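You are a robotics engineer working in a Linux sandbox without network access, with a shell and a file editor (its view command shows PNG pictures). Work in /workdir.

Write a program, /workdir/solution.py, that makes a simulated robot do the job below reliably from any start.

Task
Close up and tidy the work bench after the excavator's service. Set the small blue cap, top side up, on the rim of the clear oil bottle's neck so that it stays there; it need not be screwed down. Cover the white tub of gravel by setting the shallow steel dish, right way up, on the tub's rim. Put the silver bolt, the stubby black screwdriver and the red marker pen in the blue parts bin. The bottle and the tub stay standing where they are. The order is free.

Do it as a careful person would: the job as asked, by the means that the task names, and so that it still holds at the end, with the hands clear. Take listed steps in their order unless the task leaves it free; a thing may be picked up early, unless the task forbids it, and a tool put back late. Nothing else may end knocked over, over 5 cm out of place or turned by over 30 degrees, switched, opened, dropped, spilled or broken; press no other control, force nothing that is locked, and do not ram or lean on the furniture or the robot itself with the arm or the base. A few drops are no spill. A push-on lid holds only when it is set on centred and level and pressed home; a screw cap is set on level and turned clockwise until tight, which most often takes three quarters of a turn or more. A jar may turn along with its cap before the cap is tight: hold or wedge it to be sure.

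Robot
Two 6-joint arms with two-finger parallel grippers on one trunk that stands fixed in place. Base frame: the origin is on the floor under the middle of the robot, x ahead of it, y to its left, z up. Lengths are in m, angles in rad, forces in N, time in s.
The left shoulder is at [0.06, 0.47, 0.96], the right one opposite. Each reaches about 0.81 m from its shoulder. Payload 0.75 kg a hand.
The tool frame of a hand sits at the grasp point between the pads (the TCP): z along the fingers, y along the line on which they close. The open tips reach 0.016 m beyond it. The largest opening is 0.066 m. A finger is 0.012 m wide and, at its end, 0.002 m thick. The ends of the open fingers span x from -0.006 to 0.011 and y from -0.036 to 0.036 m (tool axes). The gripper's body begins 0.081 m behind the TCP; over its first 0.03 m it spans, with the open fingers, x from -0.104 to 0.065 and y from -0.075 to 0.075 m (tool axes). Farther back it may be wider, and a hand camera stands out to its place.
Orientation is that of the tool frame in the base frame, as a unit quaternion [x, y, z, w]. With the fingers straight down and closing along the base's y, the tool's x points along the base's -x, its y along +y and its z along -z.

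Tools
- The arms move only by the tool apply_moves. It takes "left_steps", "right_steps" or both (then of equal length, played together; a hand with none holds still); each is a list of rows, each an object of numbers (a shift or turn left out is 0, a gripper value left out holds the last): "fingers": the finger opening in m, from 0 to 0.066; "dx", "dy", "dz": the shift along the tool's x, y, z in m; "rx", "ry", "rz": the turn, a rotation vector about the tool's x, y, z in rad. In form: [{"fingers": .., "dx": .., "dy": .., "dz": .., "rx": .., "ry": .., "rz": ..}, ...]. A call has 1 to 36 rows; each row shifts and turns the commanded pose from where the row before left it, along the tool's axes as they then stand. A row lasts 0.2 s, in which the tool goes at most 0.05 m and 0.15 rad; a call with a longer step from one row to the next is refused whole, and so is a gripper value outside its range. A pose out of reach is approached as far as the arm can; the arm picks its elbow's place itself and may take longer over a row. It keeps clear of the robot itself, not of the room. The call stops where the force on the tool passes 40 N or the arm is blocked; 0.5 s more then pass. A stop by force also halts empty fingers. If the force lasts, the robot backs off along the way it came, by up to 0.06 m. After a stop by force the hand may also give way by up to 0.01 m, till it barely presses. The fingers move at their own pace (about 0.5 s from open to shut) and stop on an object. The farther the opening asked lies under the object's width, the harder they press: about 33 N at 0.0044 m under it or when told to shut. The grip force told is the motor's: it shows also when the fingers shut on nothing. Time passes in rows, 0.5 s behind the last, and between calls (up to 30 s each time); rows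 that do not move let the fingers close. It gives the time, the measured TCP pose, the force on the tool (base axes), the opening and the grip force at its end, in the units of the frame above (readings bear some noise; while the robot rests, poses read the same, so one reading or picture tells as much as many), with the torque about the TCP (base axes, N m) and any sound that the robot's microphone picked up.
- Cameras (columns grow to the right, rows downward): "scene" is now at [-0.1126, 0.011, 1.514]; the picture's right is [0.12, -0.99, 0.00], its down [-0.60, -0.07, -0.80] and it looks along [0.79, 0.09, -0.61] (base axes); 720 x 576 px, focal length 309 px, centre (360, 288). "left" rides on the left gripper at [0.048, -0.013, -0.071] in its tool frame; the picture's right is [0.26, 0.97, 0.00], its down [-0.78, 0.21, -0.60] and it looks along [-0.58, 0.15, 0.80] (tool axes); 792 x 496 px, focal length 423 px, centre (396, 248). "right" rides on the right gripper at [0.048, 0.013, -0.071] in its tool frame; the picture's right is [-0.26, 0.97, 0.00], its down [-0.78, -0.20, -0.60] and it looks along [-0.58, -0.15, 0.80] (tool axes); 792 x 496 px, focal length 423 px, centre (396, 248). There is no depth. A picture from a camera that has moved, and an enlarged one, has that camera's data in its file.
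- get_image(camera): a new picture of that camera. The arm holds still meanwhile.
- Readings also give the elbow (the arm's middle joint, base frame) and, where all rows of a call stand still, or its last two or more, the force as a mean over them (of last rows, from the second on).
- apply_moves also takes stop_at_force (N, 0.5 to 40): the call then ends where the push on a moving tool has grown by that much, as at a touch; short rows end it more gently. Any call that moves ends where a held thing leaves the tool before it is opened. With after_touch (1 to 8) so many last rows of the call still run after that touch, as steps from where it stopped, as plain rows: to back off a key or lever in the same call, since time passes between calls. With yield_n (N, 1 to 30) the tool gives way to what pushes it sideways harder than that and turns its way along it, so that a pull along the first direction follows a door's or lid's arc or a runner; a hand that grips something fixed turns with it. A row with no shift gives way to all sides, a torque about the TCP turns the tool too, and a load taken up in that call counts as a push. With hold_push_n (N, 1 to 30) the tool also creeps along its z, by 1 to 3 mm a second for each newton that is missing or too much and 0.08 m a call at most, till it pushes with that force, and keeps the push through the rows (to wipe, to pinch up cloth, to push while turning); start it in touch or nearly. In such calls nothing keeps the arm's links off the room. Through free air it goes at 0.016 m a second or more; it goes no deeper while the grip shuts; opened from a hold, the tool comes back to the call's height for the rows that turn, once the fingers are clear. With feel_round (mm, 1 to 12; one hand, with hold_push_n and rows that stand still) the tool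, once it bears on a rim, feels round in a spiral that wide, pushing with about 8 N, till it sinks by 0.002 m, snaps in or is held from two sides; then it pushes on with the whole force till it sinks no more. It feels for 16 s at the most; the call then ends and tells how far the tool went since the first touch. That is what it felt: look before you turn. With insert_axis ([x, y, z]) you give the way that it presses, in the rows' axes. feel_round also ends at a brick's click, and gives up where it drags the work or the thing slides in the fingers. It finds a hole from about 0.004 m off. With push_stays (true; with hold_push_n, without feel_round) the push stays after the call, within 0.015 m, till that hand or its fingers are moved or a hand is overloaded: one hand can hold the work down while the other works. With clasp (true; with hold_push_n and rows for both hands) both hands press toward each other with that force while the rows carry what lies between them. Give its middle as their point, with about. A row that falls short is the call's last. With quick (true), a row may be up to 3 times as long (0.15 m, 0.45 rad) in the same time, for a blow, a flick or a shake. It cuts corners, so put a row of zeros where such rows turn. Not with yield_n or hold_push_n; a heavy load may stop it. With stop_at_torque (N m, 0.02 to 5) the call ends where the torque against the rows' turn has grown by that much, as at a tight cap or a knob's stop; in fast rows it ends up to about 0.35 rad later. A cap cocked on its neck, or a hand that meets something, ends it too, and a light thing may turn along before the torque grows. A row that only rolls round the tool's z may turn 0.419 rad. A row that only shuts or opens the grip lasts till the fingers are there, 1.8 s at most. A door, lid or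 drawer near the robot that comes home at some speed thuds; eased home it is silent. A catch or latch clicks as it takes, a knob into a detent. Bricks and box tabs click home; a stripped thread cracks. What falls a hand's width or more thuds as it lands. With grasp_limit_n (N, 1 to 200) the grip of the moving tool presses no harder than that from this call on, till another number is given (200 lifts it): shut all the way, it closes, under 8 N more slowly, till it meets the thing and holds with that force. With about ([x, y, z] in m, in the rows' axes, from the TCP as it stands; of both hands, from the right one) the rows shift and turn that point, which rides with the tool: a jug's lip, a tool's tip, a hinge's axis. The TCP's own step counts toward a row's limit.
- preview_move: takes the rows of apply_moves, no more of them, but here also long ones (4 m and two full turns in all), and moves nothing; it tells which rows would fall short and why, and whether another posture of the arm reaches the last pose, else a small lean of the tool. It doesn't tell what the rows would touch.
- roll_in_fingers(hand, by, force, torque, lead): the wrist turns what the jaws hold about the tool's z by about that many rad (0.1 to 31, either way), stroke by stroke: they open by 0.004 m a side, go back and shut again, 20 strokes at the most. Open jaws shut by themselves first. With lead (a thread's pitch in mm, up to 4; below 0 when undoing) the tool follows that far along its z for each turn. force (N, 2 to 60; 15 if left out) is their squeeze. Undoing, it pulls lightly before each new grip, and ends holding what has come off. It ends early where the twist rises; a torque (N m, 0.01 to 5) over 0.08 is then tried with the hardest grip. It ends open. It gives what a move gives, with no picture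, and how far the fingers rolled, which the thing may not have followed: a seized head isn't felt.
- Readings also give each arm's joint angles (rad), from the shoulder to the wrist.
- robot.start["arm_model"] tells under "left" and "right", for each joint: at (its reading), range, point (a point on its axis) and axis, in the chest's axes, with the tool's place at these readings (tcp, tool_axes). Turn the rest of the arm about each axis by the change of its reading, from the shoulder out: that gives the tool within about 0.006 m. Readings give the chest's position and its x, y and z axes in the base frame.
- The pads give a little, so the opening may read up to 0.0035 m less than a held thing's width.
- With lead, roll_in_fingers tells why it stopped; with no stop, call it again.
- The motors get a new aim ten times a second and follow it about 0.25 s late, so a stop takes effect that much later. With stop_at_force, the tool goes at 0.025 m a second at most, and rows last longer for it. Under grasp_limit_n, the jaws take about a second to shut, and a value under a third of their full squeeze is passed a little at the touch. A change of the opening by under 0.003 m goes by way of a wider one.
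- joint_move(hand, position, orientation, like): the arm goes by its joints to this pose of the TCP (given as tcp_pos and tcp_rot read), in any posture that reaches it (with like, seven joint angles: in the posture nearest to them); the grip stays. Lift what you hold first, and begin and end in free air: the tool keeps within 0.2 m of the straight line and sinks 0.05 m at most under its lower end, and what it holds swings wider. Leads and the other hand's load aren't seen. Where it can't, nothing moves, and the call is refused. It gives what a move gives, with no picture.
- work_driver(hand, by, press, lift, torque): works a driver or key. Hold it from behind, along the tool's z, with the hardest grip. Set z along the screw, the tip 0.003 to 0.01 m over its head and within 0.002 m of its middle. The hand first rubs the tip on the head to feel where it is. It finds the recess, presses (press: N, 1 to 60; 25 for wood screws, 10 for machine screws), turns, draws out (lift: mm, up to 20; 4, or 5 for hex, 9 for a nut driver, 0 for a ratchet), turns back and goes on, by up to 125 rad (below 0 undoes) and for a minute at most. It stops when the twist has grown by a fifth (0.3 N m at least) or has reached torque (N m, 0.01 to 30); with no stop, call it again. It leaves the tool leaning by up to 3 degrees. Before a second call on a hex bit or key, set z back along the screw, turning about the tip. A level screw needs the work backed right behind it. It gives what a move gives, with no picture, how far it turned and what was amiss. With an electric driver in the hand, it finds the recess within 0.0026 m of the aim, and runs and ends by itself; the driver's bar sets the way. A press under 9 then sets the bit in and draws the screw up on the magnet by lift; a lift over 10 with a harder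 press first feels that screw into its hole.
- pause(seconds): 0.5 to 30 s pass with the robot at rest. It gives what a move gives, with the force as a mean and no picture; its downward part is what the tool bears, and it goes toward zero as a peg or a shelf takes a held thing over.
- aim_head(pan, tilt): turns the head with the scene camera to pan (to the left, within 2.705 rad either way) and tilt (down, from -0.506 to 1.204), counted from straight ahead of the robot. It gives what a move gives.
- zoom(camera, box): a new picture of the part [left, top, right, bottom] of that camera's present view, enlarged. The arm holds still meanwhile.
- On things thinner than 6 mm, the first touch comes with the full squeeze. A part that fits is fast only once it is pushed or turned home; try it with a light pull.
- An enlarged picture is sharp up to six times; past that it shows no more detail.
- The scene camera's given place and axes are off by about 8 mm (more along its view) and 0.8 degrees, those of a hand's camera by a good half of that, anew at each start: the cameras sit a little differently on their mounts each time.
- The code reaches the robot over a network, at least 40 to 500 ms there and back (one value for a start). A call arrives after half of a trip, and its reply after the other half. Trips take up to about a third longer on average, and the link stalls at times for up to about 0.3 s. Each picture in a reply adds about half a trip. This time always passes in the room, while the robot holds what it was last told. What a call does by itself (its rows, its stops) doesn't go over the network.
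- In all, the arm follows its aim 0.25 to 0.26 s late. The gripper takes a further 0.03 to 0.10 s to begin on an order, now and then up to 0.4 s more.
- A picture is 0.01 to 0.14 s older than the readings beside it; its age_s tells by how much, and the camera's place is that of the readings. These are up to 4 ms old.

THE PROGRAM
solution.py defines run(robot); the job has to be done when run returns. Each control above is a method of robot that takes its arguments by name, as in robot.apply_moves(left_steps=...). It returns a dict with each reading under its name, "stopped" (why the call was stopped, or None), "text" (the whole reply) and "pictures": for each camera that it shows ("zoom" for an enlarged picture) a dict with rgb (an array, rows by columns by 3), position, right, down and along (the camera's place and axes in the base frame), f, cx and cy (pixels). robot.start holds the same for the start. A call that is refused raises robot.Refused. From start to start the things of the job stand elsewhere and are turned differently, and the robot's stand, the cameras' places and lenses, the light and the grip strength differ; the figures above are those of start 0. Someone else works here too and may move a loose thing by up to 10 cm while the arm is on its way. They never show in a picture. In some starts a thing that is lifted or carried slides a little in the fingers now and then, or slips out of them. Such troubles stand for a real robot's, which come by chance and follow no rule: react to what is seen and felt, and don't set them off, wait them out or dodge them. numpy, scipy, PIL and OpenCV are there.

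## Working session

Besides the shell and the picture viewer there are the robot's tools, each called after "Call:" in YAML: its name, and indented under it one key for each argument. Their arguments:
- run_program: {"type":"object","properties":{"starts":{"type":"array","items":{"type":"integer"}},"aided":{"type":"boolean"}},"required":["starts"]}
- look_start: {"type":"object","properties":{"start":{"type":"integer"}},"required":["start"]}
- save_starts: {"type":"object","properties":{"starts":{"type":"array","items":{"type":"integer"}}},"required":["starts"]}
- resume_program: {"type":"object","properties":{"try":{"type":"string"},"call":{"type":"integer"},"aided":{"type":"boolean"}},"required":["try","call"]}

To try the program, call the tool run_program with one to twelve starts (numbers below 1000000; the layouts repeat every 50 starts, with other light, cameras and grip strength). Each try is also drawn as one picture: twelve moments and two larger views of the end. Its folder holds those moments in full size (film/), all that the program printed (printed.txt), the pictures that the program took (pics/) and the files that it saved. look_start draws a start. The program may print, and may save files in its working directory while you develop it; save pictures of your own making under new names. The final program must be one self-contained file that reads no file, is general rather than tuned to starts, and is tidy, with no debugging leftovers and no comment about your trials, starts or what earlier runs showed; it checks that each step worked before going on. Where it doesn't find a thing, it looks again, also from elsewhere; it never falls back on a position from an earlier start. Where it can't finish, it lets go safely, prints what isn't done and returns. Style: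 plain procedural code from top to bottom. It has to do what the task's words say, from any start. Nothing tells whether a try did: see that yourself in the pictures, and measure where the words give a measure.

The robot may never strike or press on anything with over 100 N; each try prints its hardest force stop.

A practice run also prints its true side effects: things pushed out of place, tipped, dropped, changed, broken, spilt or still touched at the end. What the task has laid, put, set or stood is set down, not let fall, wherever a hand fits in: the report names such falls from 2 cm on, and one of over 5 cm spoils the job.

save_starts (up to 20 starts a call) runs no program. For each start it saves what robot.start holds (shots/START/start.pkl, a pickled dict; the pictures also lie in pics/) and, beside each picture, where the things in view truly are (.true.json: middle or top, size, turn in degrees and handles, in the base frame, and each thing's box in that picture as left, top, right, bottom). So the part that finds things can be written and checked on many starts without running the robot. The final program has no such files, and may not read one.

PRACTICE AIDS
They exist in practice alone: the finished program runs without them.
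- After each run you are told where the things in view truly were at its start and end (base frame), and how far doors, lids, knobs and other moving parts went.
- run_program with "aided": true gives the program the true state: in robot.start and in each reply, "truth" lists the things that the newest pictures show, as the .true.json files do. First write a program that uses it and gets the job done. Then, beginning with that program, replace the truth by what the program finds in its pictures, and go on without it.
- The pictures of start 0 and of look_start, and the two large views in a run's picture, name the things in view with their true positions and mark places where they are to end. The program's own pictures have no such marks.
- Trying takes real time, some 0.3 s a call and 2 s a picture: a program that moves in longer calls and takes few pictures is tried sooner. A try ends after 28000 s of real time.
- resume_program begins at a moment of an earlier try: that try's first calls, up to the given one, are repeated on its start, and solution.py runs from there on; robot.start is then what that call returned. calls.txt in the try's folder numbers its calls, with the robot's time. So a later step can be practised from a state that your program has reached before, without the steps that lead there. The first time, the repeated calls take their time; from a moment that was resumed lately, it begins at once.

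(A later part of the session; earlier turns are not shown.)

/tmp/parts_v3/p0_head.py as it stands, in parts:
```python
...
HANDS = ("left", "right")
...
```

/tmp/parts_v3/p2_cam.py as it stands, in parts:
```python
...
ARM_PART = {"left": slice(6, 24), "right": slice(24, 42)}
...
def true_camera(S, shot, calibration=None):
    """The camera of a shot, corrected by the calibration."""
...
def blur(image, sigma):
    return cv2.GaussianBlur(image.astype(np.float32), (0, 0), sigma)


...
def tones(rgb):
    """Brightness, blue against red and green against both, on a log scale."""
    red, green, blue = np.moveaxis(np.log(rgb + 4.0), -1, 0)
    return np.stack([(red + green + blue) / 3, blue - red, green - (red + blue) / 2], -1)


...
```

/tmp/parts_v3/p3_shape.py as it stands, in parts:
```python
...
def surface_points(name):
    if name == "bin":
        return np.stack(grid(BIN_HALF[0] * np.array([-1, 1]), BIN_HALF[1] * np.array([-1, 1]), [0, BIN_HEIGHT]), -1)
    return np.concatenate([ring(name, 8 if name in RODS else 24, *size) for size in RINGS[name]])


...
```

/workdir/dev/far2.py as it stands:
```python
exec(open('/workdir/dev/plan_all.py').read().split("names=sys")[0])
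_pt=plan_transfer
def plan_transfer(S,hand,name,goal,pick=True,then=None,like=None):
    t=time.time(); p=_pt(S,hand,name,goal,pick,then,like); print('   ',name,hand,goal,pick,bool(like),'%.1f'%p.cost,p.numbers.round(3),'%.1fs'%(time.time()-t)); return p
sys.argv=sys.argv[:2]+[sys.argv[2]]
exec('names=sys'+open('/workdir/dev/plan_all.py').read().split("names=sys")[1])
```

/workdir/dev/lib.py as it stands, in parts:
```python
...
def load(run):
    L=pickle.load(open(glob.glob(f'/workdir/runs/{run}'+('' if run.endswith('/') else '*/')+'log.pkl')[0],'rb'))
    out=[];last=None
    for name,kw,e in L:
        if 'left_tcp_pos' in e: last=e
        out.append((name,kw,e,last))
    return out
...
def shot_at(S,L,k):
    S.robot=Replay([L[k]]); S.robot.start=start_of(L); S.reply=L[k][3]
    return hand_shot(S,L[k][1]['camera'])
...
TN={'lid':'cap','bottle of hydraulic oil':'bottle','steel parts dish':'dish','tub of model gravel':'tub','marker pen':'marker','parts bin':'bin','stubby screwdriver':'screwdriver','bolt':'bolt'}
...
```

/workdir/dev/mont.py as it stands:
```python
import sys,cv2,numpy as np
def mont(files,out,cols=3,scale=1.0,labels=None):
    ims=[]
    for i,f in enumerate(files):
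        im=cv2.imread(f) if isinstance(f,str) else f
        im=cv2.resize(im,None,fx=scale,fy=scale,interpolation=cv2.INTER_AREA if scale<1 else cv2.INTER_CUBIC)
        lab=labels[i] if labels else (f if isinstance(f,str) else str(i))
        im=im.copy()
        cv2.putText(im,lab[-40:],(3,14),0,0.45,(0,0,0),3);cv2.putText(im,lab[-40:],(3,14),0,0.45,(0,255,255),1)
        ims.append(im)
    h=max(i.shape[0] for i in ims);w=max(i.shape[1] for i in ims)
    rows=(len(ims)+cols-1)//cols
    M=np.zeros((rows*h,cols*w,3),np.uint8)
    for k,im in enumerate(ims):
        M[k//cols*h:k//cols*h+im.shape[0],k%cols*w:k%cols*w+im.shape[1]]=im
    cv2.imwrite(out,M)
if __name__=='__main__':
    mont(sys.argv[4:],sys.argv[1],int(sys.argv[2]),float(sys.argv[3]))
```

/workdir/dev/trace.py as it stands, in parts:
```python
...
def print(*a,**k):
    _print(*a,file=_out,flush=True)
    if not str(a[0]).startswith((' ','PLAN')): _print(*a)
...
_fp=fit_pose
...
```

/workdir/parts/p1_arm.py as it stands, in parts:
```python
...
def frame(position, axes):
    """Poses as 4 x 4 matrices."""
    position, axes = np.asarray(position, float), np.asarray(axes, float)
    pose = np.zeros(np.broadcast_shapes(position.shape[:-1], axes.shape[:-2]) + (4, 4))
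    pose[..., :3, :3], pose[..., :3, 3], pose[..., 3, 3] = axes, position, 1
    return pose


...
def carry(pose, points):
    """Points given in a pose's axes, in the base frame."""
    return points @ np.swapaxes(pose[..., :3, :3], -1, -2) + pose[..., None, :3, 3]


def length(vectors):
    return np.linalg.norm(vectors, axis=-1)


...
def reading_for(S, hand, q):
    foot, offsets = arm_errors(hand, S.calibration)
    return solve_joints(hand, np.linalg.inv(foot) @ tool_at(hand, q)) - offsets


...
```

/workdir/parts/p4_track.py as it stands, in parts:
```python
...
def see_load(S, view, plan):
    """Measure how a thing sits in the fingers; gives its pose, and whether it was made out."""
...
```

View /workdir/runs/017_start29/film.png

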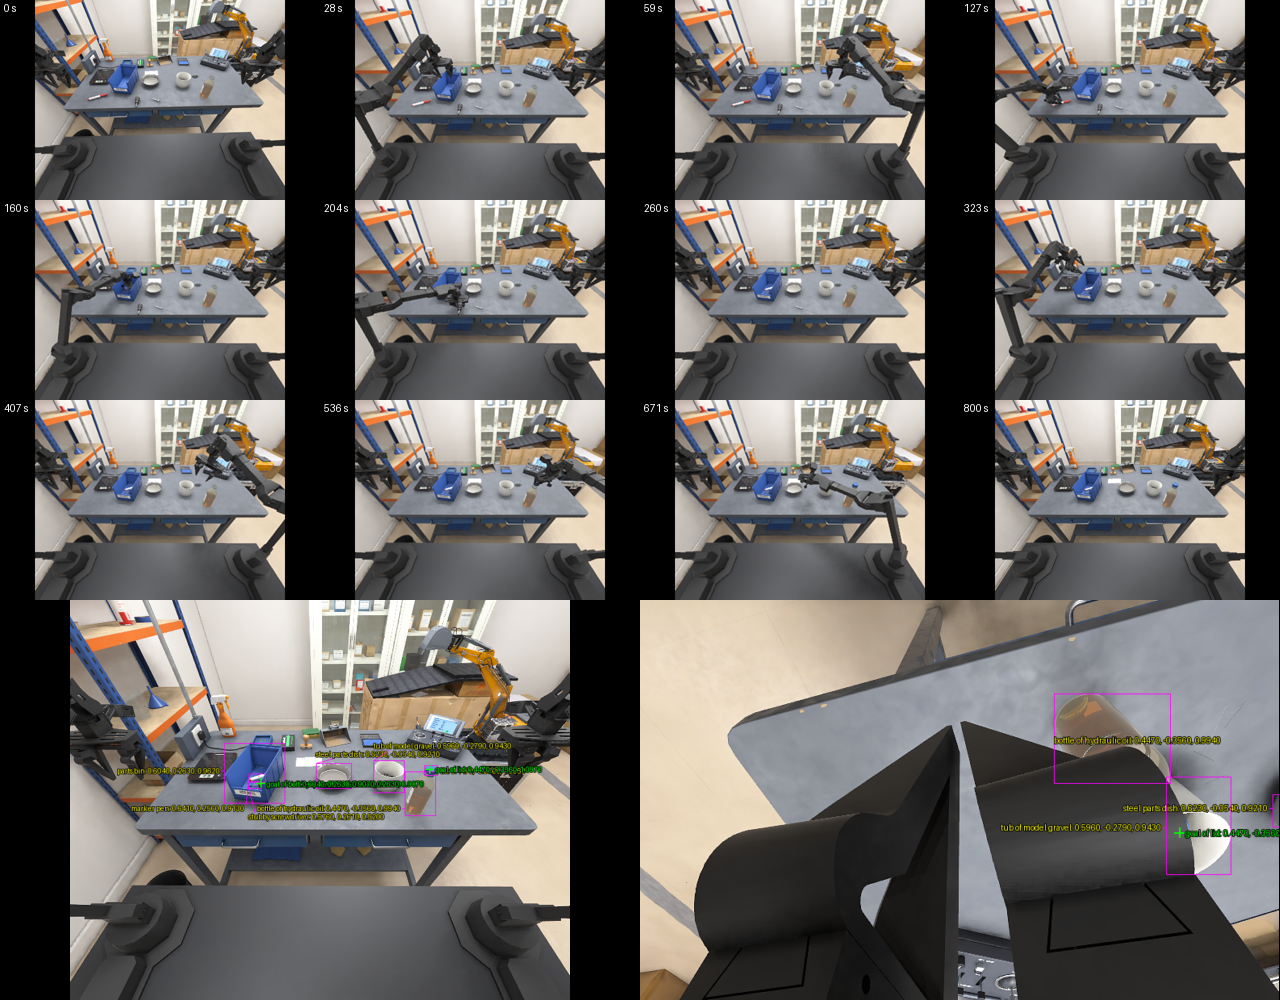

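```bash
cd /workdir && cat dev/jt.py | head -30; python3 dev/jt.py 017_start29/ right 226 249 | cut -c1-220; python3 dev/jt.py 017_start32/ left 196 203 | cut -c1-220
```

```text
exec(open('/workdir/dev/lib.py').read())
def commands(L,h):
    """k -> (commanded joints, read joints)"""
    S=SimpleNamespace(reply=L[0][2]); T=tool_at(h,read_joints(S,h)); out={}
    if length(T[:3,3]-[0.3,SHOULDER[h][1],1.158])<0.02: pass
    for k,(name,kw,e,last) in enumerate(L):
        if name=='apply_moves' and h+'_steps' in kw:
            for r in kw[h+'_steps']: T=T@frame([r.get(x,0) for x in('dx','dy','dz')],rotation([r.get(x,0) for x in('rx','ry','rz')]))
            S.reply=e; q=read_joints(S,h)
            if e['stopped'] and 'commanded pose is now' in e['stopped']: T=tool_at(h,q)
            out[k]=(solve_joints(h,T),q,len(kw[h+'_steps']))
    return out
if __name__=='__main__':
    L=load(sys.argv[1]); h=sys.argv[2]; a,b=int(sys.argv[3]),int(sys.argv[4]); prev=None
    for k,(c,q,n) in commands(L,h).items():
        if a<=k<=b: print(k,n,'dcmd',((c-prev[0])*1000).round(0).astype(int),'dq',((q-prev[1])*1000).round(0).astype(int),'lag',((q-c)*1000).round(0).astype(int),'q',q[1:5].round(2),'z %.1f'%(tool_at(h,q)[2,3]*1000),'F',L[k][2][h+'_ft_force'])
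        prev=(c,q)
226 2 dcmd [  0   0   0 -17  -1   0] dq [  0   0   4 -16   7   2] lag [  2  11 -18 -17  20  13] q [0.88 0.75 0.42 0.64] z 967.6 F [-21.1, -19.6, -2.5]
227 3 dcmd [ 0 37 -2 -1  1  1] dq [ 0 32  1 -6 -9  3] lag [  2   6 -15 -22  10  15] q [0.91 0.75 0.41 0.63] z 945.2 F [3.3, 1.9, 4.7]
229 2 dcmd [0 6 0 0 0 0] dq [ 1  8  5  2 -4 -2] lag [  3   8 -10 -21   6  13] q [0.92 0.76 0.41 0.62] z 937.5 F [-19.8, -16.8, 0.3]
230 2 dcmd [0 3 0 0 0 0] dq [  0  10 -16  -8  14   5] lag [  2  15 -25 -28  20  18] q [0.93 0.74 0.4  0.64] z 935.3 F [-21.3, -20.3, -0.7]
231 3 dcmd [0 0 0 0 0 0] dq [-2  2 -7  3  1 -4] lag [  0  17 -32 -26  21  14] q [0.93 0.74 0.41 0.64] z 936.7 F [0.8, -1.0, 4.8]
232 5 dcmd [  0   1 -11 -11  13   3] dq [  0 -16  21  15  -8 -11] lag [0 0 0 0 0 0] q [0.92 0.76 0.42 0.63] z 940.6 F [6.7, 5.7, 0.8]
233 5 dcmd [  0 -70 -31 -18  13  14] dq [ -1  -4 -39 -21  28  32] lag [-1 67 -8 -4 14 17] q [0.91 0.72 0.4  0.66] z 956.0 F [13.0, 12.4, -12.1]
235 3 dcmd [ -1  62 -15  -4  17  21] dq [ 1 -5 -7  0  3  3] lag [0 0 0 0 0 0] q [0.91 0.71 0.4  0.66] z 962.2 F [3.1, 3.3, 0.2]
236 4 dcmd [ 0  2  0 -8  8 13] dq [ 0  2  0 -8  8 13] lag [0 0 0 0 0 0] q [0.91 0.71 0.39 0.67] z 958.7 F [3.7, 2.5, 0.8]
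237 4 dcmd [  0   0  21  10 -10  -3] dq [  0   0  21  10 -10  -3] lag [0 0 0 0 0 0] q [0.91 0.73 0.4  0.66] z 950.8 F [8.1, 6.6, 0.8]
238 5 dcmd [  0  -1 -19  -6   7  -5] dq [  0  -1 -19  -6   7  -5] lag [0 0 0 0 0 0] q [0.91 0.72 0.4  0.67] z 958.9 F [6.5, 6.4, 0.3]
239 4 dcmd [  0 -66  -1   0   0   0] dq [-1 -2 -7 -3 17  9] lag [-1 63 -6 -3 17  9] q [0.91 0.71 0.39 0.68] z 961.2 F [8.0, 8.3, -12.6]
240 3 dcmd [ 0 62 -1 -6  8 14] dq [ 1 -1  5 -3 -9  5] lag [0 0 0 0 0 0] q [0.91 0.71 0.39 0.67] z 960.9 F [-2.5, -2.7, -2.6]
241 4 dcmd [ 0  2  5 11  1 -8] dq [ 0  2  5 11  1 -8] lag [0 0 0 0 0 0] q [0.91 0.72 0.4  0.67] z 957.5 F [8.7, 7.8, 1.6]
242 5 dcmd [  0 -65 -13  -8 -13  -8] dq [ 0 -2  0 -6 -9  1] lag [ 0 63 13  2  4 10] q [0.91 0.72 0.39 0.67] z 959.8 F [14.7, 14.0, -13.3]
243 2 dcmd [  0  63  39  23 -21  -3] dq [  0   0  26  21 -25 -13] lag [0 0 0 0 0 0] q [0.91 0.74 0.42 0.64] z 952.5 F [-16.6, -16.5, -5.3]
244 2 dcmd [  0  -1  32  27 -20 -20] dq [  0  -1  32  27 -20 -20] lag [0 0 0 0 0 0] q [0.91 0.78 0.44 0.62] z 942.4 F [-18.0, -16.5, -4.4]
245 3 dcmd [  0   0   8  11 -25  -9] dq [  0   0   8  11 -25  -9] lag [0 0 0 0 0 0] q [0.91 0.78 0.45 0.59] z 942.5 F [-9.1, -6.3, -2.7]
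246 3 dcmd [  2  -6  11  -8 -12  11] dq [  2  -6  11  -8 -12  11] lag [0 0 0 0 0 0] q [0.9  0.8  0.44 0.58] z 943.2 F [9.8, 9.4, 2.9]
247 3 dcmd [0 0 0 0 0 0] dq [ 0  0 -1  2  4 -2] lag [ 0  0 -1  2  4 -2] q [0.9  0.79 0.45 0.59] z 943.1 F [-5.8, -5.3, -1.9]
248 5 dcmd [  0 -87   0   0   0   0] dq [  0 -66  14   2 -10  -1] lag [ 0 21 12  4 -5 -3] q [0.83 0.81 0.45 0.58] z 986.0 F [25.0, 22.4, -0.2]
249 17 dcmd [ -728 -1108   643  -484  1392  1057] dq [ -764 -1123   626  -459  1391  1028] lag [-36   5  -4  30  -6 -32] q [-0.29  1.44 -0.01  1.97] z 1188.6 F [12.2, 1.3, 9.2]
196 2 dcmd [0 4 0 0 0 0] dq [  1   5  -3  15   1 -13] lag [  0   3 -11  23   7 -15] q [ 0.84  0.89 -0.18  0.58] z 932.9 F [-1.1, 2.1, 4.3]
197 2 dcmd [0 3 0 0 0 0] dq [-1  5  4 -1  0 -3] lag [ -1   6  -7  22   7 -19] q [ 0.85  0.89 -0.18  0.58] z 927.5 F [-15.3, 11.6, 0.6]
198 3 dcmd [0 0 0 0 0 0] dq [  2   1  -1 -12   0   7] lag [  1   7  -8  10   7 -12] q [ 0.85  0.89 -0.19  0.58] z 927.3 F [6.2, -4.0, 5.2]
199 6 dcmd [  0   0  -4   6  11 -19] dq [-2 -6  3 -5  4 -7] lag [0 0 0 0 0 0] q [ 0.84  0.89 -0.2   0.59] z 929.7 F [-3.8, 1.4, -0.7]
200 5 dcmd [ 2 -9  1 -3  0  6] dq [ 2 -9  1 -3  0  6] lag [0 0 0 0 0 0] q [ 0.84  0.89 -0.2   0.59] z 935.5 F [-6.1, 4.1, -1.5]
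201 5 dcmd [  0 -73  -2  11 -10   5] dq [  0 -36   6   4  -7   6] lag [-1 37  8 -7  2  1] q [ 0.8   0.9  -0.2   0.58] z 959.3 F [30.7, -20.7, -2.1]
203 6 dcmd [ -380  -252   435   922   -17 -1343] dq [ -379  -250   427   943   -22 -1363] lag [  0  39   0  14  -3 -19] q [0.55 1.33 0.75 0.56] z 968.9 F [10.1, -13.6, -8.1]
```

```bash
cd /workdir && cat dev/pics.py | head -30; python3 dev/pics.py 017_start29 175,187
```

```text
exec(open('/workdir/dev/lib.py').read())
L=load(sys.argv[1]); ks=[int(k) for k in sys.argv[2].split(',')]; sc=float(sys.argv[3]) if len(sys.argv)>3 else 0.6
mont([bgr(rgb(list(L[k][2]['pictures'].values())[0])) for k in ks],'/workdir/view/m.png',int(sys.argv[4]) if len(sys.argv)>4 else 3,sc,[f"{k} {L[k][1].get('tag')}" for k in ks])
```

View /workdir/view/m.png

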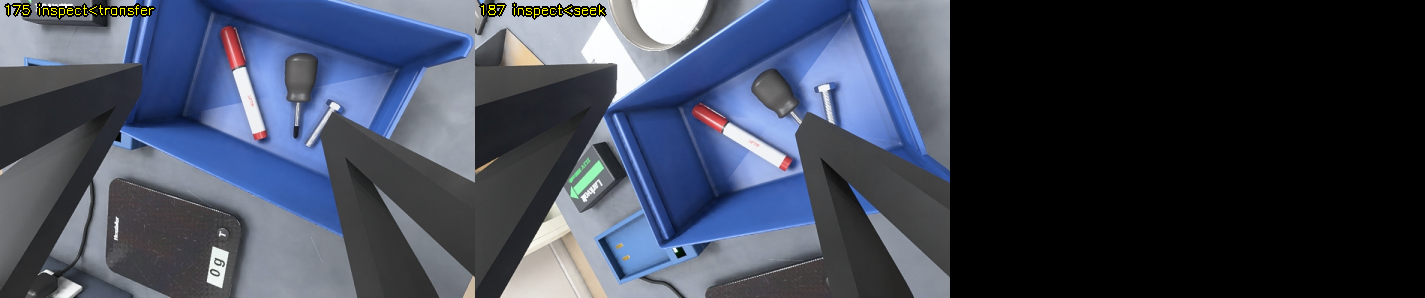

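```bash
cd /workdir && cat dev/lib.py | head -40; cat dev/replan.py; cat > /tmp/e.py <<'E'
exec(open('/workdir/dev/lib.py').read())
import glob
for d in sorted(glob.glob('/workdir/runs/017_*')):
    cal=pickle.load(open(d+'/cal.pkl','rb')); S=SimpleNamespace(calibration=cal)
    o=[]
    for h in HANDS:
        q=np.array([0.7 if h=='right' else -0.7,0.9,0.9,0,0.6,0]); o.append('%s %s foot %s'%(h,(reading_for(S,h,q)-q).round(3)[1:3],(cal[ARM_PART[h]][12:15]*1000).round(1)))
    print(d[-7:],*o)
E
python3 /tmp/e.py
```

```text
import sys,pickle,glob,json,os,re
sys.path.insert(0,'/workdir/dev')
from mont import mont
src=''.join(open(f).read() for f in sorted(glob.glob('/workdir/parts/p*.py')))
exec(compile(src,'parts','exec'),globals())
np.set_printoptions(suppress=True,linewidth=200,precision=4)
def load(run):
    L=pickle.load(open(glob.glob(f'/workdir/runs/{run}'+('' if run.endswith('/') else '*/')+'log.pkl')[0],'rb'))
    out=[];last=None
    for name,kw,e in L:
        if 'left_tcp_pos' in e: last=e
        out.append((name,kw,e,last))
    return out
def rgb(p): return p['rgb'] if p['rgb'].ndim==3 else cv2.imdecode(p['rgb'],1)
class Replay:
    def __init__(s,entries): s.e=list(entries)
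    start=None
    def _next(s,**kw):
        e=s.e.pop(0)[2]
        return dict(e,pictures={c:dict(p,rgb=rgb(p)) for c,p in e['pictures'].items()})
    zoom=get_image=_next
def start_of(L):
    e=L[0][2]
    if e['pictures'].get('left') is None: e['pictures']=load('007')[0][2]['pictures']
    for p in e['pictures'].values(): p['rgb']=rgb(p)
    return e
def shot_at(S,L,k):
    S.robot=Replay([L[k]]); S.robot.start=start_of(L); S.reply=L[k][3]
    return hand_shot(S,L[k][1]['camera'])
def scene_at(S,L,k):
    S.robot=Replay(L[k:k+8]); return scene_shot(S)
def bgr(a): return np.ascontiguousarray(np.clip(a,0,255).astype('u1')[...,::-1])
TN={'lid':'cap','bottle of hydraulic oil':'bottle','steel parts dish':'dish','tub of model gravel':'tub','marker pen':'marker','parts bin':'bin','stubby screwdriver':'screwdriver','bolt':'bolt'}
def truth_things(ts):
    return {TN[t['name']]:standing(*t['centre'][:2],np.radians(t['yaw']-(90 if t['name']=='parts bin' else 0)),t['foot_top_z'][0]) for t in ts if t['name'] in TN}
def layout(n):
    ts=[]
    for f in glob.glob(f'/workdir/shots/{n}/pics/*.true.json'): ts+=json.load(open(f))['things']
    return truth_things(ts)
def plot_layout(things,extra=None,sc=600):
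exec(open('/workdir/dev/far2.py').read().split('sys.argv=')[0])
run,k,name=sys.argv[1],int(sys.argv[2]),sys.argv[3]
L=load(run); st=pickle.load(open(f'/workdir/runs/{run}states.pkl','rb')); print(list(st))
S=SimpleNamespace(**pickle.loads(st[k])); k0=[i for i,e in enumerate(L) if e[0]=='zoom' and i<=k][-8]; S.scene=scene_at(S,L,k0); draw_map(S)
T={}
for e in L[:k+1]: T.update(truth_things(e[2].get('truth') or []))
for n in S.things: print(n,perr(n,S.things[n],T[n]).round(1) if n in T else '',end=' ')
print(); S.sources[name]=S.things[name]; p=choose_transfer(S,name)
start13 left [-0.002 -0.003] foot [ 0.5  0.1 -2.9] right [-0.008  0.01 ] foot [ 0.8 -0.3 -0. ]
_start2 left [ 0.018 -0.042] foot [-6.3 -0.7 -1.1] right [-0.02   0.047] foot [ 4.7 -0.2 -0.9]
start23 left [ 0.002 -0.005] foot [ 0.2  1.  -0.5] right [ 0.014 -0.021] foot [-0.9 -1.2 -0.8]
start27 left [ 0.002 -0.008] foot [-1.1 -0.8 -0.9] right [-0.019  0.03 ] foot [ 3.6  0.6 -0.7]
start29 left [ 0.007 -0.014] foot [-0.   2.  -0.6] right [ 0.005 -0.01 ] foot [-0.1 -1.1  0. ]
start30 left [ 0.011 -0.017] foot [-0.3  2.3 -0.8] right [0.001 0.003] foot [ 2.1 -2.7 -0.1]
start31 left [-0.009  0.012] foot [ 1.5 -1.5 -0.3] right [-0.014  0.02 ] foot [-0.1  2.7 -0.2]
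start32 left [ 0.011 -0.021] foot [-1.7  0.3  3.7] right [ 0.002 -0.003] foot [ 0.1 -0.5  0.2]
start33 left [-0.011  0.015] foot [-0.6 -4.  -0.2] right [-0.005  0.007] foot [-0.1  2.4  0.9]
start34 left [-0.019  0.036] foot [ 5.7  1.5 -1. ] right [ 0.013 -0.022] foot [-2.1 -0.7  0.6]
```

```bash
cd /workdir && sed -n '/^PLAN.*dish/,/^PLAN.*cap/p' runs/017_start13/trace.txt | sed -E 's/T\[tub/[tub/; s/ yaw -?[0-9]+ tilt/ t/g; s/ @[0-9]+//g' | cut -c1-170 | head -70; sed -n '/^PLAN.*dish/,/^PLAN.*cap/p' runs/017_start23/trace.txt | sed -E 's/T\[tub.*//; s/ yaw -?[0-9]+ tilt/ t/g; s/ @[0-9]+//g' | cut -c1-170 | head -30
```

```text
PLAN 204 dish left tub 0.8 [ 0.63  0.1  -0.48 -0.6   0.    0.    0.   -0.75  0.    0.    0.    0.  ] T[dish 0.590 0.053 0.921 t 0]
   208 expect dish left sc 0.56 sh 0.63 there err [ 1.8 -5.7  0. ] t 0/0
   210 aim [ 1.3 -0.8] above 40.1
   214 lower left -2.8 T[dish 0.590 0.053 0.921 t 0] 
   216 aim [-0.3  0.5] above 3.8
   217 expect dish left sc 0.53 sh 0.52 there err [ 0.2 -7.8  0. ] t 0/0
   222 lower left -1.5 T[dish 0.590 0.053 0.921 t 0] 
   225 load dish True sc 0.67 sh 0.29 err [-4.  -0.1 26.9] t 3/3 gap 0.0027 [28.  57.8 33.6]
   228 load dish True sc 0.68 sh 0.31 err [-4.4 -2.6 28. ] t 5/1 gap 0.0027 [23.6 58.  39.6]
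   229 expect tub None sc 0.82 sh 0.30 there err [ 1.1 -3.5 -0.5] t 0/0
   230 aim [1.4 0.9] above 26.0
   237 lower left 5.0 T[dish 0.362 -0.125 0.995 t 0] [tub 0.358 -0.128 0.942 t 0]
   239 aim [-0.1 -0.8] above 12.5
   241 lower left 34.9 T[dish 0.361 -0.125 0.994 t 0] [tub 0.358 -0.128 0.942 t 0]
Trying again: the dish does not come to rest where it should.
   254 survey ['marker', 'screwdriver', 'bolt'] missing ['dish'] cpu 81 MB 616 t 366.2
   255 load dish True sc 0.64 sh 0.38 err [10.5 -0.1 11.9] t 48/39 gap 0.0021 [34.9 51.  47.2]
   258 load dish True sc 0.67 sh 0.44 err [ 0.4 -5.  10.5] t 5/14 gap 0.0024 [33.  54.8 55.1]
   259 expect tub None sc 0.78 sh 0.30 hidden err [ 0.8 -3.9 -0.5] t 0/0
   260 aim [ 1.2 -0.2] above 32.7
   267 lower left 0.0 T[dish 0.359 -0.123 1.007 t 12] [tub 0.358 -0.129 0.942 t 0]
   269 aim [ 0.9 -0.6] above 8.2
   271 lower left 27.9 T[dish 0.358 -0.123 1.003 t 8] [tub 0.358 -0.129 0.942 t 0]
Trying again: the dish does not come to rest where it should.
   283 survey ['marker', 'screwdriver', 'bolt'] missing ['dish'] cpu 86 MB 616 t 399.2
   284 load dish False sc 0.60 sh 0.47 err [15.5  3.4  2.9] t 48/42 gap 0.0022 [33.  54.8 55.1]
   !! call 285 stopped in row 17 (left hand): the held thing left the tool; the commanded pose is now the measured one []
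   285 gap 0.0001 T[dish 0.417 -0.006 0.922 t 1]
Starting over: the dish has slipped out of the fingers.
   287 let go T[dish 0.418 -0.006 0.921 t 0] [tub 0.347 -0.147 0.943 t 0]
   297 expect tub None sc 0.16 sh 1.00 GONE err [17.2 15.7 -0.5] t 0/0
   297 find tub 1 None err [ 0.3 -2.9 -0.5] t 0/0 0.77/1.00/0.7* | 0.37/1.00/0.7 | 0.29/1.00/0.3
   297 find dish 1 None err [ 0.6 -3.2  0. ] t 0/0 0.69/1.00/0.6* | 0.66/1.00/0.6* | 0.36/1.00/0.4
   297 survey ['marker', 'screwdriver', 'bolt'] missing [] cpu 93 MB 616 t 417.0
PLAN 297 dish right tub 0.3 [ 0.47 -0.5   0.02 -0.09  0.    0.    0.   -0.88  0.    0.    0.    0.  ] T[dish 0.418 -0.006 0.921 t 0]
   301 expect dish right sc 0.65 sh 0.60 there err [ 0.6 -3.8  0. ] t 0/0
   302 aim [-0.8  0.1] above 43.2
   305 lower left -0.2 T[dish 0.418 -0.006 0.921 t 0] 
   305 aim [-0.2 -0.3] above 7.8
   306 expect dish right sc 0.66 sh 0.53 there err [ 0.6 -3.8  0. ] t 0/0
   308 lower left -1.0 T[dish 0.418 -0.006 0.921 t 0] 
   311 load dish True sc 0.70 sh 0.27 err [ 0.1 -2.8  0.9] t 6/6 gap 0.0022 [  5.  -52.4  50.5]
   314 load dish True sc 0.83 sh 0.25 err [-3.1 -1.5  3.7] t 8/7 gap 0.0022 [  7.7 -50.9  47.5]
   315 expect tub None sc 0.80 sh 0.49 there err [ 0.7 -2.9 -0.5] t 0/0
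   317 aim [-0.4 -0.7] above 42.4
   322 lower left -1.0 T[dish 0.349 -0.153 1.005 t 3] [tub 0.347 -0.147 0.943 t 0]
   322 aim [ 0.6 -0.6] above 7.0
   325 lower left 18.8 T[dish 0.350 -0.152 0.996 t 1] [tub 0.347 -0.147 0.942 t 0]
   327 miss 14
   327 let go T[dish 0.350 -0.152 0.996 t 0] [tub 0.347 -0.147 0.943 t 0]
   332 on rim dish err [ 2.  -3.   0.2] t 2/0 True T[dish 0.350 -0.152 0.996 t 0] [tub 0.347 -0.147 0.943 t 0]
   342 expect tub None sc 0.88 sh 0.27 hidden err [ 0.  -3.  -0.5] t 0/0
   342 survey ['marker', 'screwdriver', 'bolt', 'dish'] missing [] cpu 103 MB 616 t 475.1
PLAN 342 cap right bottle 0.5 [ 0.05 -0.53 -0.43 -0.77  0.    0.    0.    0.44  0.    0.    0.    0.  ] T[cap 0.490 -0.400 0.908 t 0]
PLAN 178 dish left tub 3.7 [ 0.82  0.62 -0.85 -0.03  0.    0.    0.   -0.9   0.    0.    0.    0.  ] T[dish 0.615 0.114 0.921 t 0]
   182 expect dish left sc 0.56 sh 0.68 there err [-2.2  1.2  0. ] t 0/0
   183 aim [0.1 0.5] above 32.8
   188 lower left 0.2 T[dish 0.615 0.114 0.921 t 0] 
   189 aim [0.3 0.1] above 4.1
   190 expect dish left sc 0.42 sh 0.46 hidden err [-5.2  4.8  0. ] t 0/0
   193 lower left -2.9 T[dish 0.615 0.114 0.921 t 0] 
   196 load dish False sc 0.60 sh 0.37 err [-0.3  3.7  3.1] t 2/5 gap 0.0048 [34.  57.2 37.3]
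   200 load dish False sc 0.62 sh 0.36 err [0.  1.5 3.7] t 4/9 gap 0.0047 [34.  57.2 37.3]
   201 expect tub None sc 0.73 sh 0.41 there err [-1.1  2.1 -0.5] t 0/0
   202 aim [ 0.2 -0.7] above 36.7
   206 lower left -1.1 T[dish 0.547 -0.075 1.010 t 5] 
   206 aim [ 1.1 -0.1] above 6.9
   209 lower left 20.5 T[dish 0.549 -0.076 1.001 t 5] 
Trying again: the dish does not come to rest where it should.
   221 survey ['marker', 'screwdriver', 'bolt'] missing ['dish'] cpu 80 MB 676 t 371.5
   222 load dish True sc 0.65 sh 0.39 err [-10.6   0.1  -5.2] t 52/46 gap 0.0049 [40.2 52.6 41.9]
   225 load dish False sc 0.59 sh 0.38 err [-0.2  3.  -7. ] t 3/10 gap 0.005 [40.2 52.6 41.9]
   226 expect tub None sc 0.74 sh 0.40 there err [-1.3  2.2 -0.5] t 0/0
   228 aim [-0.2 -0.1] above 24.7
   229 lower left 0.2 T[dish 0.546 -0.076 1.022 t 7] 
   229 aim [0.1 0.8] above 8.2
   234 lower left 11.4 T[dish 0.548 -0.077 1.001 t 6] 
   236 let go T[dish 0.549 -0.077 0.996 t 0] 
   241 on rim dish err [-2.4  2.6  0.8] t 1/0 True T[dish 0.549 -0.077 0.996 t 0] 
   251 expect tub None sc 0.84 sh 0.29 hidden err [-1.9  2.5 -0.5] t 0/0
   251 survey ['marker', 'screwdriver', 'bolt', 'dish'] missing [] cpu 87 MB 676 t 419.3
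PLAN 251 cap right bottle 0.5 [-0.92  0.51 -0.44 -0.94  0.    0.    0.    0.18  0.    0.    0.    0.  ] T[cap 0.540 -0.350 0.908 t 0]
```

```bash
cd /workdir && python3 dev/pics.py 017_start13 217,225,228,255,258,311 0.55; python3 dev/jt.py 017_start13/ left 218 241 | cut -c1-200; grep -n "slip\|Starting over" -B6 runs/017_start13/trace.txt | head -24 | cut -c1-150
```

```text
218 2 dcmd [0 3 0 0 0 0] dq [ 1  0  1 -2 -4  2] lag [ 4  7 -3  9  3  1] q [0.72 0.97 0.16 0.92] z 937.4 F [-3.5, 3.2, 2.7]
219 2 dcmd [0 3 0 0 0 0] dq [-1  4 -3  3  2 -3] lag [ 3  8 -6 12  5 -2] q [0.73 0.97 0.16 0.92] z 935.8 F [-12.1, 13.4, -0.3]
220 2 dcmd [0 3 0 0 0 0] dq [ 0  0  1  0 -1  0] lag [ 3  5 -5 12  4 -3] q [0.73 0.97 0.17 0.92] z 935.4 F [-5.3, 5.1, 2.7]
221 2 dcmd [0 3 0 0 0 0] dq [ 0  0  0  0 -1  0] lag [ 3  2 -4 12  3 -3] q [0.73 0.97 0.17 0.92] z 935.2 F [0.5, -0.3, 4.4]
222 2 dcmd [0 3 0 0 0 0] dq [ 1  4  2 -9 -2  4] lag [ 4  3 -3  3  2  1] q [0.73 0.97 0.16 0.92] z 932.0 F [-7.8, 7.4, 0.8]
223 3 dcmd [0 0 0 0 0 0] dq [ 1 -1  1  6 -3  3] lag [ 4  3 -2  9 -2  4] q [0.73 0.97 0.16 0.91] z 932.5 F [-2.9, 2.8, 4.6]
224 6 dcmd [   1 -111   -1    1    0    0] dq [ -4 -54  -4  -4  11  -6] lag [-1 59 -5  5  8 -2] q [0.68 0.97 0.16 0.92] z 967.8 F [-0.6, -0.5, -9.7]
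226 10 dcmd [-368 -468  115 -267  -51  474] dq [-365 -477  122 -258  -51  463] lag [  1  50   2  14   9 -12] q [ 0.2   1.09 -0.1   0.87] z 1214.4 F [6.2, -13.7, 1.3]
227 11 dcmd [  4 338 -21  -5   6   8] dq [  5 306 -17  -7   6  12] lag [ 2 18  6 11  9 -9] q [ 0.51  1.07 -0.11  0.88] z 1036.6 F [-11.4, 25.6, -11.1]
230 3 dcmd [  0 -54  26  16  23 -81] dq [  1 -10  19  12  14 -77] lag [ 3 62 -1  7 -1 -5] q [ 0.5   1.09 -0.1   0.89] z 1032.6 F [12.0, -28.1, 0.8]
231 4 dcmd [ 0 63 -1  1  1  0] dq [ 0 10  3  1  7  3] lag [ 3  8  4  7  5 -1] q [ 0.51  1.09 -0.09  0.9 ] z 1024.3 F [-2.7, 7.5, 0.8]
232 3 dcmd [0 8 0 0 0 0] dq [-3  4  2  8 -3 -6] lag [ 0  4  6 16  2 -7] q [ 0.51  1.09 -0.09  0.9 ] z 1021.3 F [-9.4, 23.4, -7.2]
233 2 dcmd [0 5 0 0 0 0] dq [ 1  2  0 -4 -4  6] lag [ 2  1  7 12 -2 -1] q [ 0.51  1.1  -0.09  0.89] z 1020.6 F [-2.0, 7.3, 1.7]
234 2 dcmd [0 5 0 0 0 0] dq [-1  2 -3 -2  3 -2] lag [ 1 -2  4 10  1 -3] q [ 0.52  1.09 -0.09  0.9 ] z 1020.3 F [-6.8, 13.1, 1.0]
235 2 dcmd [0 5 0 0 0 0] dq [  0   9 -14   0   7  -1] lag [  1   2 -10  10   8  -3] q [ 0.52  1.08 -0.09  0.9 ] z 1020.0 F [-11.0, 23.6, -1.7]
236 2 dcmd [0 4 0 0 0 0] dq [ 0  0  1  1 -3  0] lag [ 1 -2 -9 11  5 -4] q [ 0.52  1.08 -0.09  0.9 ] z 1020.0 F [-2.0, 5.4, 6.5]
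237 2 dcmd [0 4 0 0 0 0] dq [-1  0  3  2 -7 -3] lag [ 0 -7 -6 13 -2 -6] q [ 0.52  1.08 -0.09  0.89] z 1019.7 F [-8.8, 20.3, -0.3]
238 2 dcmd [0 0 0 1 9 0] dq [ 0  0  0 -1  2  2] lag [ 0 -6 -7 11 -9 -4] q [ 0.52  1.08 -0.09  0.9 ] z 1019.6 F [-8.9, 17.6, 0.9]
239 2 dcmd [0 0 0 8 7 0] dq [-1  3 -6  3 11  0] lag [ -1  -4 -13   6  -5  -4] q [ 0.53  1.08 -0.09  0.91] z 1019.2 F [-5.9, 11.5, 2.3]
240 3 dcmd [0 9 0 0 0 0] dq [ 0  0  1 -1 -1  3] lag [ -1 -13 -12   4  -6  -1] q [ 0.53  1.08 -0.09  0.91] z 1018.8 F [-1.9, 2.5, 10.3]
241 3 dcmd [0 9 0 0 0 0] dq [-1  1 -1  3  1 -2] lag [ -1 -22 -13   7  -5  -3] q [ 0.53  1.08 -0.09  0.91] z 1018.7 F [-5.3, 10.5, 10.6]
12-    48 aim [-1.8 -0.7] above 24.8
13-    52 lower left 0.0 T[marker 0.521 0.376 0.909 yaw 21 tilt 0 @52] 
14-    55 aim [ 0.1 -1. ] above 6.4
15-    56 expect marker left sc 0.83 sh 0.82 there err [ 2.7 -3.4  0. ] yaw -1 tilt 0/0
16-    59 lower left 0.7 T[marker 0.521 0.376 0.909 yaw 21 tilt 0 @59] 
17-    61 gap 0.0 T[marker 0.515 0.389 0.910 yaw 28 tilt 98 @61]
18:Starting over: the marker has slipped out of the fingers.
--
110-   271 lower left 27.9 T[dish 0.358 -0.123 1.003 yaw -122 tilt 8 @271] T[tub 0.358 -0.129 0.942 yaw 129 tilt 0 @271]
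111-Trying again: the dish does not come to rest where it should.
112-   283 survey ['marker', 'screwdriver', 'bolt'] missing ['dish'] cpu 86 MB 616 t 399.2
113-   284 load dish False sc 0.60 sh 0.47 err [15.5  3.4  2.9] yaw 0 tilt 48/42 gap 0.0022 [33.  54.8 55.1]
114-   !! call 285 stopped in row 17 (left hand): the held thing left the tool; the commanded pose is now the measured one []
115-   285 gap 0.0001 T[dish 0.417 -0.006 0.922 yaw -89 tilt 1 @285]
116:Starting over: the dish has slipped out of the fingers.
```

View /workdir/view/m.png

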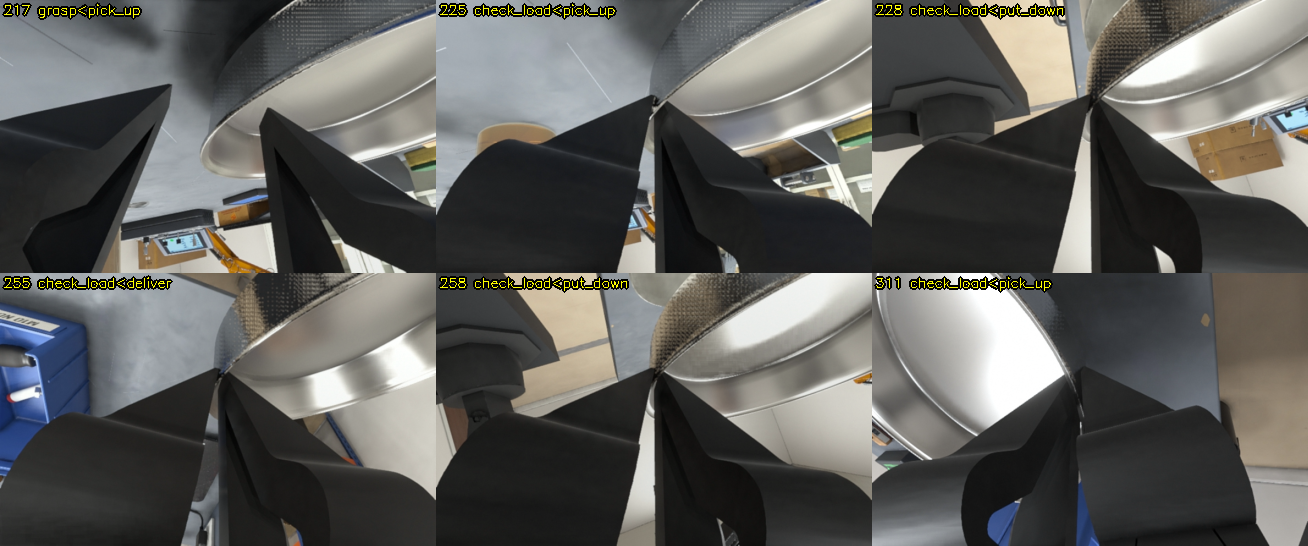

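```bash
cd /workdir && cat dev/dishhold.py; sed -n 40,80p dev/lib.py | cut -c1-200
```

```text
exec(open('/workdir/dev/lib.py').read())
for d in sorted(glob.glob('/workdir/runs/01[3-9]_*/log.pkl')):
    run=d.split('/')[-2]+'/'; L=load(run)
    ks=[k for k,e in enumerate(L) if e[1].get('tag')=='glance tub']
    if not ks: continue
    k=ks[-1]; j=max(i for i in range(k) if 'state' in L[i][1]); st=pickle.loads(L[j][1]['state']); hand=L[j][1]['camera']
    f=d[:-7]+'trace.txt'; f=f if os.path.exists(f) else d[:-7]+'printed.txt'
    lines=open(f).read().split('\n'); pl=[l for l in lines if re.match(r'PLAN \d+ dish',l) and int(l.split()[1])<k][-1]
    nums=np.array(pl.split('[')[1].split(']')[0].split(),float); g=grips_for('dish',nums[None,:5])
    ld=[l for l in lines if 'load dish' in l and int(l.split()[0])<k][-1]; meas=np.array(ld.split('[')[-1][:-1].split(),float)/1000
    S=SimpleNamespace(**st); S.reply=L[k][3]; tool=true_tool(S,hand)
    T={TN[t['name']]:t for e in L[:k+1] for t in e[2].get('truth') or [] if t['name'] in TN}
    ref=S.things['tub'][:2,3]-T['tub']['centre'][:2]
    nominal=tool@np.linalg.inv(g.hold[0]); c=T['dish']['centre']+np.r_[ref,0]
    P=surface_points('dish'); A=np.linalg.lstsq(np.c_[P,np.ones(len(P))],S.load,rcond=None)[0].T; first=tool@frame(A[:,3],A[:,:3])
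    mid=lambda p:carry(p,np.array([[0,0,.021]]))[0]
    out=unit((mid(nominal)-tool[:3,3]-tool[:3,:3]@PAD)*[1,1,0]); ax=np.array([out,np.cross(UP,out),UP])
    b=bearing(hand,c); ax2=turn(2,b).T
    print('%-13s'%run,hand[0],'side %d pitch %.2f'%(nums[1]>0,nums[2]),'out%4.0f'%np.degrees(np.arctan2(*(ax2@out)[1::-1])),'nominal',(ax@(mid(nominal)-c)*1000).round(0),(ax2@(mid(nominal)-c)*1000).round(0)[:2],'1st',(ax2@(mid(first)-c)*1000).round(0)[:2],ld.split()[5],'tilt',T['dish']['tilt'])
def plot_layout(things,extra=None,sc=600):
    im=np.full((int(.65*sc),int(1.3*sc),3),255,'u1')
    px=lambda p:np.int32(np.c_[(0.68-p[:,1])*sc,(0.88-p[:,0])*sc])
    for h in HANDS:
        for r in (0.5,0.587,0.7): cv2.polylines(im,[px(heading(np.linspace(-1.6,1.6,60))*r+SHOULDER[h])],False,(220,220,220))
    for n,T in things.items():
        X,Y=np.meshgrid(np.arange(im.shape[1]),np.arange(im.shape[0]))
        P=np.stack([0.88-Y/sc,0.68-X/sc,0*X+T[2,3]+0.001],-1)
        im[np.min([beside(pr,T,P[...,:2]) for pr in PRISMS[n]],0)<=0.0005]=dict(bin=(200,0,0),marker=(0,0,255),screwdriver=(0,0,0),bolt=(0,150,0),cap=(255,100,0),dish=(150,150,150),tub=(200,220,200),b
        if n=='bin': cv2.polylines(im,[px(carry(T,np.array([[.113,-.07,0],[.113,.07,0]])))],False,(255,200,100),5)
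    return im
def dataset(run):
    """S with scene, and list of (k, tag, shot, truth things)"""
    d=glob.glob(f'/workdir/runs/{run}'+('' if run.endswith('/') else '*/')+'log.pkl')[0][:-8]; L=load(run)
    S=SimpleNamespace(calibration=pickle.load(open(d+('/cal2.pkl' if run=='007' else '/cal.pkl'),'rb')),ties=[],fingertips=[],things={})
    k0=[i for i,e in enumerate(L) if e[0]=='zoom'][0]
    S.scene=scene_at(S,L,k0); out=[]; T={}
    for k,e in enumerate(L):
        T.update(truth_things(e[2].get('truth') or []))
        if k==k0+7: out.append((k,'scene',S.scene,dict(T)))
        if e[0]=='get_image': out.append((k,e[1].get('tag') or 'cal',shot_at(S,L,k),dict(T)))
    return S,out
RUNS=['009_start%d/'%n for n in range(4,16)]
def crop(S,shot,pts,size=200,pad=1.3):
    px=project(true_camera(S,shot),pts); c=(px.min(0)+px.max(0))/2; r=max(np.ptp(px,axis=0).max()*pad/2,20); s=size/2/r
    M=np.array([[s,0,size/2-c[0]*s],[0,s,size/2-c[1]*s]])
    return cv2.warpAffine(bgr(shot.rgb),M,(size,size),flags=cv2.INTER_CUBIC),M
def overlay(S,shot,name,pose,size=300,pad=1.4,pts=None,view=None):
    pts=carry(pose,surface_points(name) if pts is None else pts)
    im,M=crop(S,shot,pts,size,pad); cam=true_camera(S,shot); view=view or sight(S,shot)
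    points,normals,offsets,prof=edge_profiles(view,name,pose,2*STEP[name])
    px=project(cam,carry(pose,points))@M[:,:2].T+M[:,2]
    for p,v in zip(px,prof[len(offsets)//2]):
        cv2.circle(im,tuple(np.int32(np.clip(p,-1e4,1e4)*8)),9,(255,0,255) if np.isnan(v) else (0,int(255*min(1,2*v)),int(255*min(1,2-2*v))),-1,cv2.LINE_AA,3)
    return im
def yaw_of(T): return np.arctan2(T[1,0],T[0,0])
def perr(name,P,T):
    a=(yaw_of(P)-yaw_of(T)+np.pi)%(2*np.pi)-np.pi if name in RODS+('bin',) else 0
    return np.r_[1000*(P-T)[:2,3],np.degrees(a)]
```

```bash
cd /workdir && cat > dev/loadset.py <<'E'
exec(open('/workdir/dev/lib.py').read())
items=[]
for d in sorted(glob.glob('/workdir/runs/01[3-9]_*/log.pkl')+glob.glob('/workdir/runs/02*/log.pkl')):
    run=d.split('/')[-2]+'/'
    try: L=load(run)
    except Exception as e: continue
    T={}
    for k,e in enumerate(L):
        T.update({TN[t['name']]:t for t in e[2].get('truth') or [] if t['name'] in TN})
        if str(e[1].get('tag')).startswith('check_load'):
            st=pickle.loads(e[1]['state'])
            P=surface_points('dish')
            if st['load'].shape!=P.shape or 'dish' in st['things'] or 'tub' not in st['things'] or 'tub' not in T: continue
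            if not any(t['name']=='steel parts dish' for t in e[2].get('truth') or []): continue
            A=np.linalg.lstsq(np.c_[P,np.ones(len(P))],st['load'],rcond=None)[0].T
            S=SimpleNamespace(**st); shot=shot_at(S,L,k)
            ref=np.r_[st['things']['tub'][:2,3]-T['tub']['centre'][:2],0]
            pl=[l for l in open(d[:-7]+('trace.txt' if os.path.exists(d[:-7]+'trace.txt') else 'printed.txt')) if re.match(r'PLAN \d+ dish',l) and int(l.split()[1])<k][-1]
            nums=np.array(pl.split('[')[1].split(']')[0].split(),float)
            items.append(dict(run=run,k=k,tag=e[1]['tag'],hand=shot.hand,jpg=list(e[2]['pictures'].values())[0]['rgb'],seen=np.packbits(shot.seen),camera=true_camera(S,shot),calibration=S.calibration,hold=np.linalg.inv(frame(A[:,3],A[:,:3])),centre=T['dish']['centre']+ref,tilt=T['dish']['tilt'],nums=nums,gap=shot.gap))
pickle.dump(items,open('/tmp/loadset.pkl','wb')); print(len(items))
E
cat > dev/loadtest.py <<'E'
exec(open('/workdir/dev/lib.py').read())
import time
items=pickle.load(open('/tmp/loadset.pkl','rb'))
def view_of(it):
    im=cv2.imdecode(it['jpg'],1); seen=np.unpackbits(it['seen'])[:im.shape[0]*im.shape[1]].reshape(im.shape[:2])>0
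    return SimpleNamespace(hand=it['hand'],camera=it['camera'],tone=tones(blur(im,0.6)),seen=seen,bench=None),im
if __name__=='__main__':
    E=[]; t0=time.time(); _fp=fit_pose; last=[None]
    def fit_pose(*a): last[0]=_fp(*a); return last[0]
    for i,it in enumerate(items):
        view,im=view_of(it); S=SimpleNamespace(calibration=it['calibration']); plan=SimpleNamespace(name='dish',hand=it['hand'],hold=it['hold'])
        if it['tag'].endswith('pick_up') or i==0 or items[i-1]['run']!=it['run']: pass
        else: plan.hold=prev
        pose,seen=see_load(S,view,plan); prev=plan.hold
        e=(carry(pose,np.array([[0,0,.021]]))[0]-it['centre'])*1000; E.append(np.r_[length(e[:2]),abs(e[2]),seen])
        if length(e)>7 or not seen or len(sys.argv)>1: print(i,it['run'],it['k'],it['hand'][0],'side %d pitch %5.2f'%(it['nums'][1]>0,it['nums'][2]),int(seen),'sc %.2f sh %.2f'%(last[0].score,last[0].share),e.round(0),'tilt %.0f/%d'%(np.degrees(np.arccos(pose[2,2])),it['tilt']))
    E=np.array(E); print(len(E),'median',np.median(E,0).round(1),'90%',np.percentile(E,90,axis=0).round(1),'seen',E[:,2].sum(),'s each %.2f'%((time.time()-t0)/len(E)))
E
python3 dev/loadset.py && python3 dev/loadtest.py
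```

```text
94
6 013_start4/ 251 r side 0 pitch -0.46 1 sc 0.68 sh 0.24 [ 3.  6. -1.] tilt 4/4
23 014_start15/ 201 r side 1 pitch -0.46 1 sc 0.69 sh 0.19 [ 7.  2. -3.] tilt 5/3
24 014_start15/ 206 r side 1 pitch -0.46 1 sc 0.67 sh 0.19 [ 9.  2. -5.] tilt 9/7
25 014_start16/ 218 l side 1 pitch -0.32 1 sc 0.80 sh 0.36 [-7.  2.  2.] tilt 2/3
27 014_start16/ 261 r side 0 pitch -0.14 1 sc 0.75 sh 0.25 [-6. -5.  4.] tilt 2/3
28 014_start16/ 265 r side 0 pitch -0.14 1 sc 0.70 sh 0.25 [-1. -7.  5.] tilt 3/5
45 015_start20/ 196 r side 1 pitch -0.81 0 sc 0.58 sh 0.22 [3. 6. 1.] tilt 3/5
46 015_start20/ 200 r side 1 pitch -0.81 0 sc 0.60 sh 0.24 [-1.  7. -1.] tilt 6/6
47 015_start23/ 213 l side 1 pitch -0.74 0 sc 0.58 sh 0.35 [ 4. -1. -0.] tilt 1/2
48 015_start23/ 217 l side 1 pitch -0.74 0 sc 0.59 sh 0.33 [ 2. -5. -0.] tilt 1/3
51 015_start25/ 197 l side 1 pitch -0.37 1 sc 0.75 sh 0.21 [-6.  6.  4.] tilt 5/5
52 015_start25/ 199 l side 1 pitch -0.37 1 sc 0.83 sh 0.21 [-6.  3.  3.] tilt 4/5
62 017_start13/ 225 l side 1 pitch -0.48 1 sc 0.66 sh 0.28 [-5.  4. 27.] tilt 3/3
63 017_start13/ 228 l side 1 pitch -0.48 1 sc 0.68 sh 0.31 [-3.  2. 28.] tilt 5/1
64 017_start13/ 255 l side 1 pitch -0.48 1 sc 0.64 sh 0.37 [ 6.  5. 14.] tilt 48/39
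65 017_start13/ 258 l side 1 pitch -0.48 1 sc 0.68 sh 0.43 [ 2.  0. 11.] tilt 5/14
66 017_start13/ 284 l side 1 pitch -0.48 0 sc 0.60 sh 0.47 [13.  8.  4.] tilt 48/42
71 017_start23/ 196 l side 1 pitch -0.85 0 sc 0.60 sh 0.34 [1. 1. 3.] tilt 2/5
72 017_start23/ 200 l side 1 pitch -0.85 0 sc 0.61 sh 0.37 [ 1. -1.  4.] tilt 4/9
73 017_start23/ 222 l side 1 pitch -0.85 1 sc 0.65 sh 0.38 [-10.  -2.  -5.] tilt 52/46
74 017_start23/ 225 l side 1 pitch -0.85 0 sc 0.61 sh 0.40 [ 1.  1. -7.] tilt 3/10
81 017_start30/ 200 l side 1 pitch -0.16 1 sc 0.65 sh 0.30 [ 9. -5. -5.] tilt 6/4
84 017_start31/ 243 l side 1 pitch -0.72 0 sc 0.62 sh 0.32 [ 3. -1.  0.] tilt 1/1
85 017_start31/ 247 l side 1 pitch -0.72 0 sc 0.61 sh 0.32 [ 0. -2.  0.] tilt 3/4
86 017_start32/ 202 l side 1 pitch -0.81 0 sc 0.63 sh 0.29 [ 4.  0. -3.] tilt 2/7
90 017_start33/ 204 l side 1 pitch -0.85 0 sc 0.58 sh 0.39 [ 7. -3. -1.] tilt 3/5
91 017_start33/ 208 l side 1 pitch -0.85 0 sc 0.59 sh 0.36 [ 2. -6. -0.] tilt 4/7
94 median [3.5 1.5 1. ] 90% [7.2 4.1 1. ] seen 81.0 s each 0.22
```

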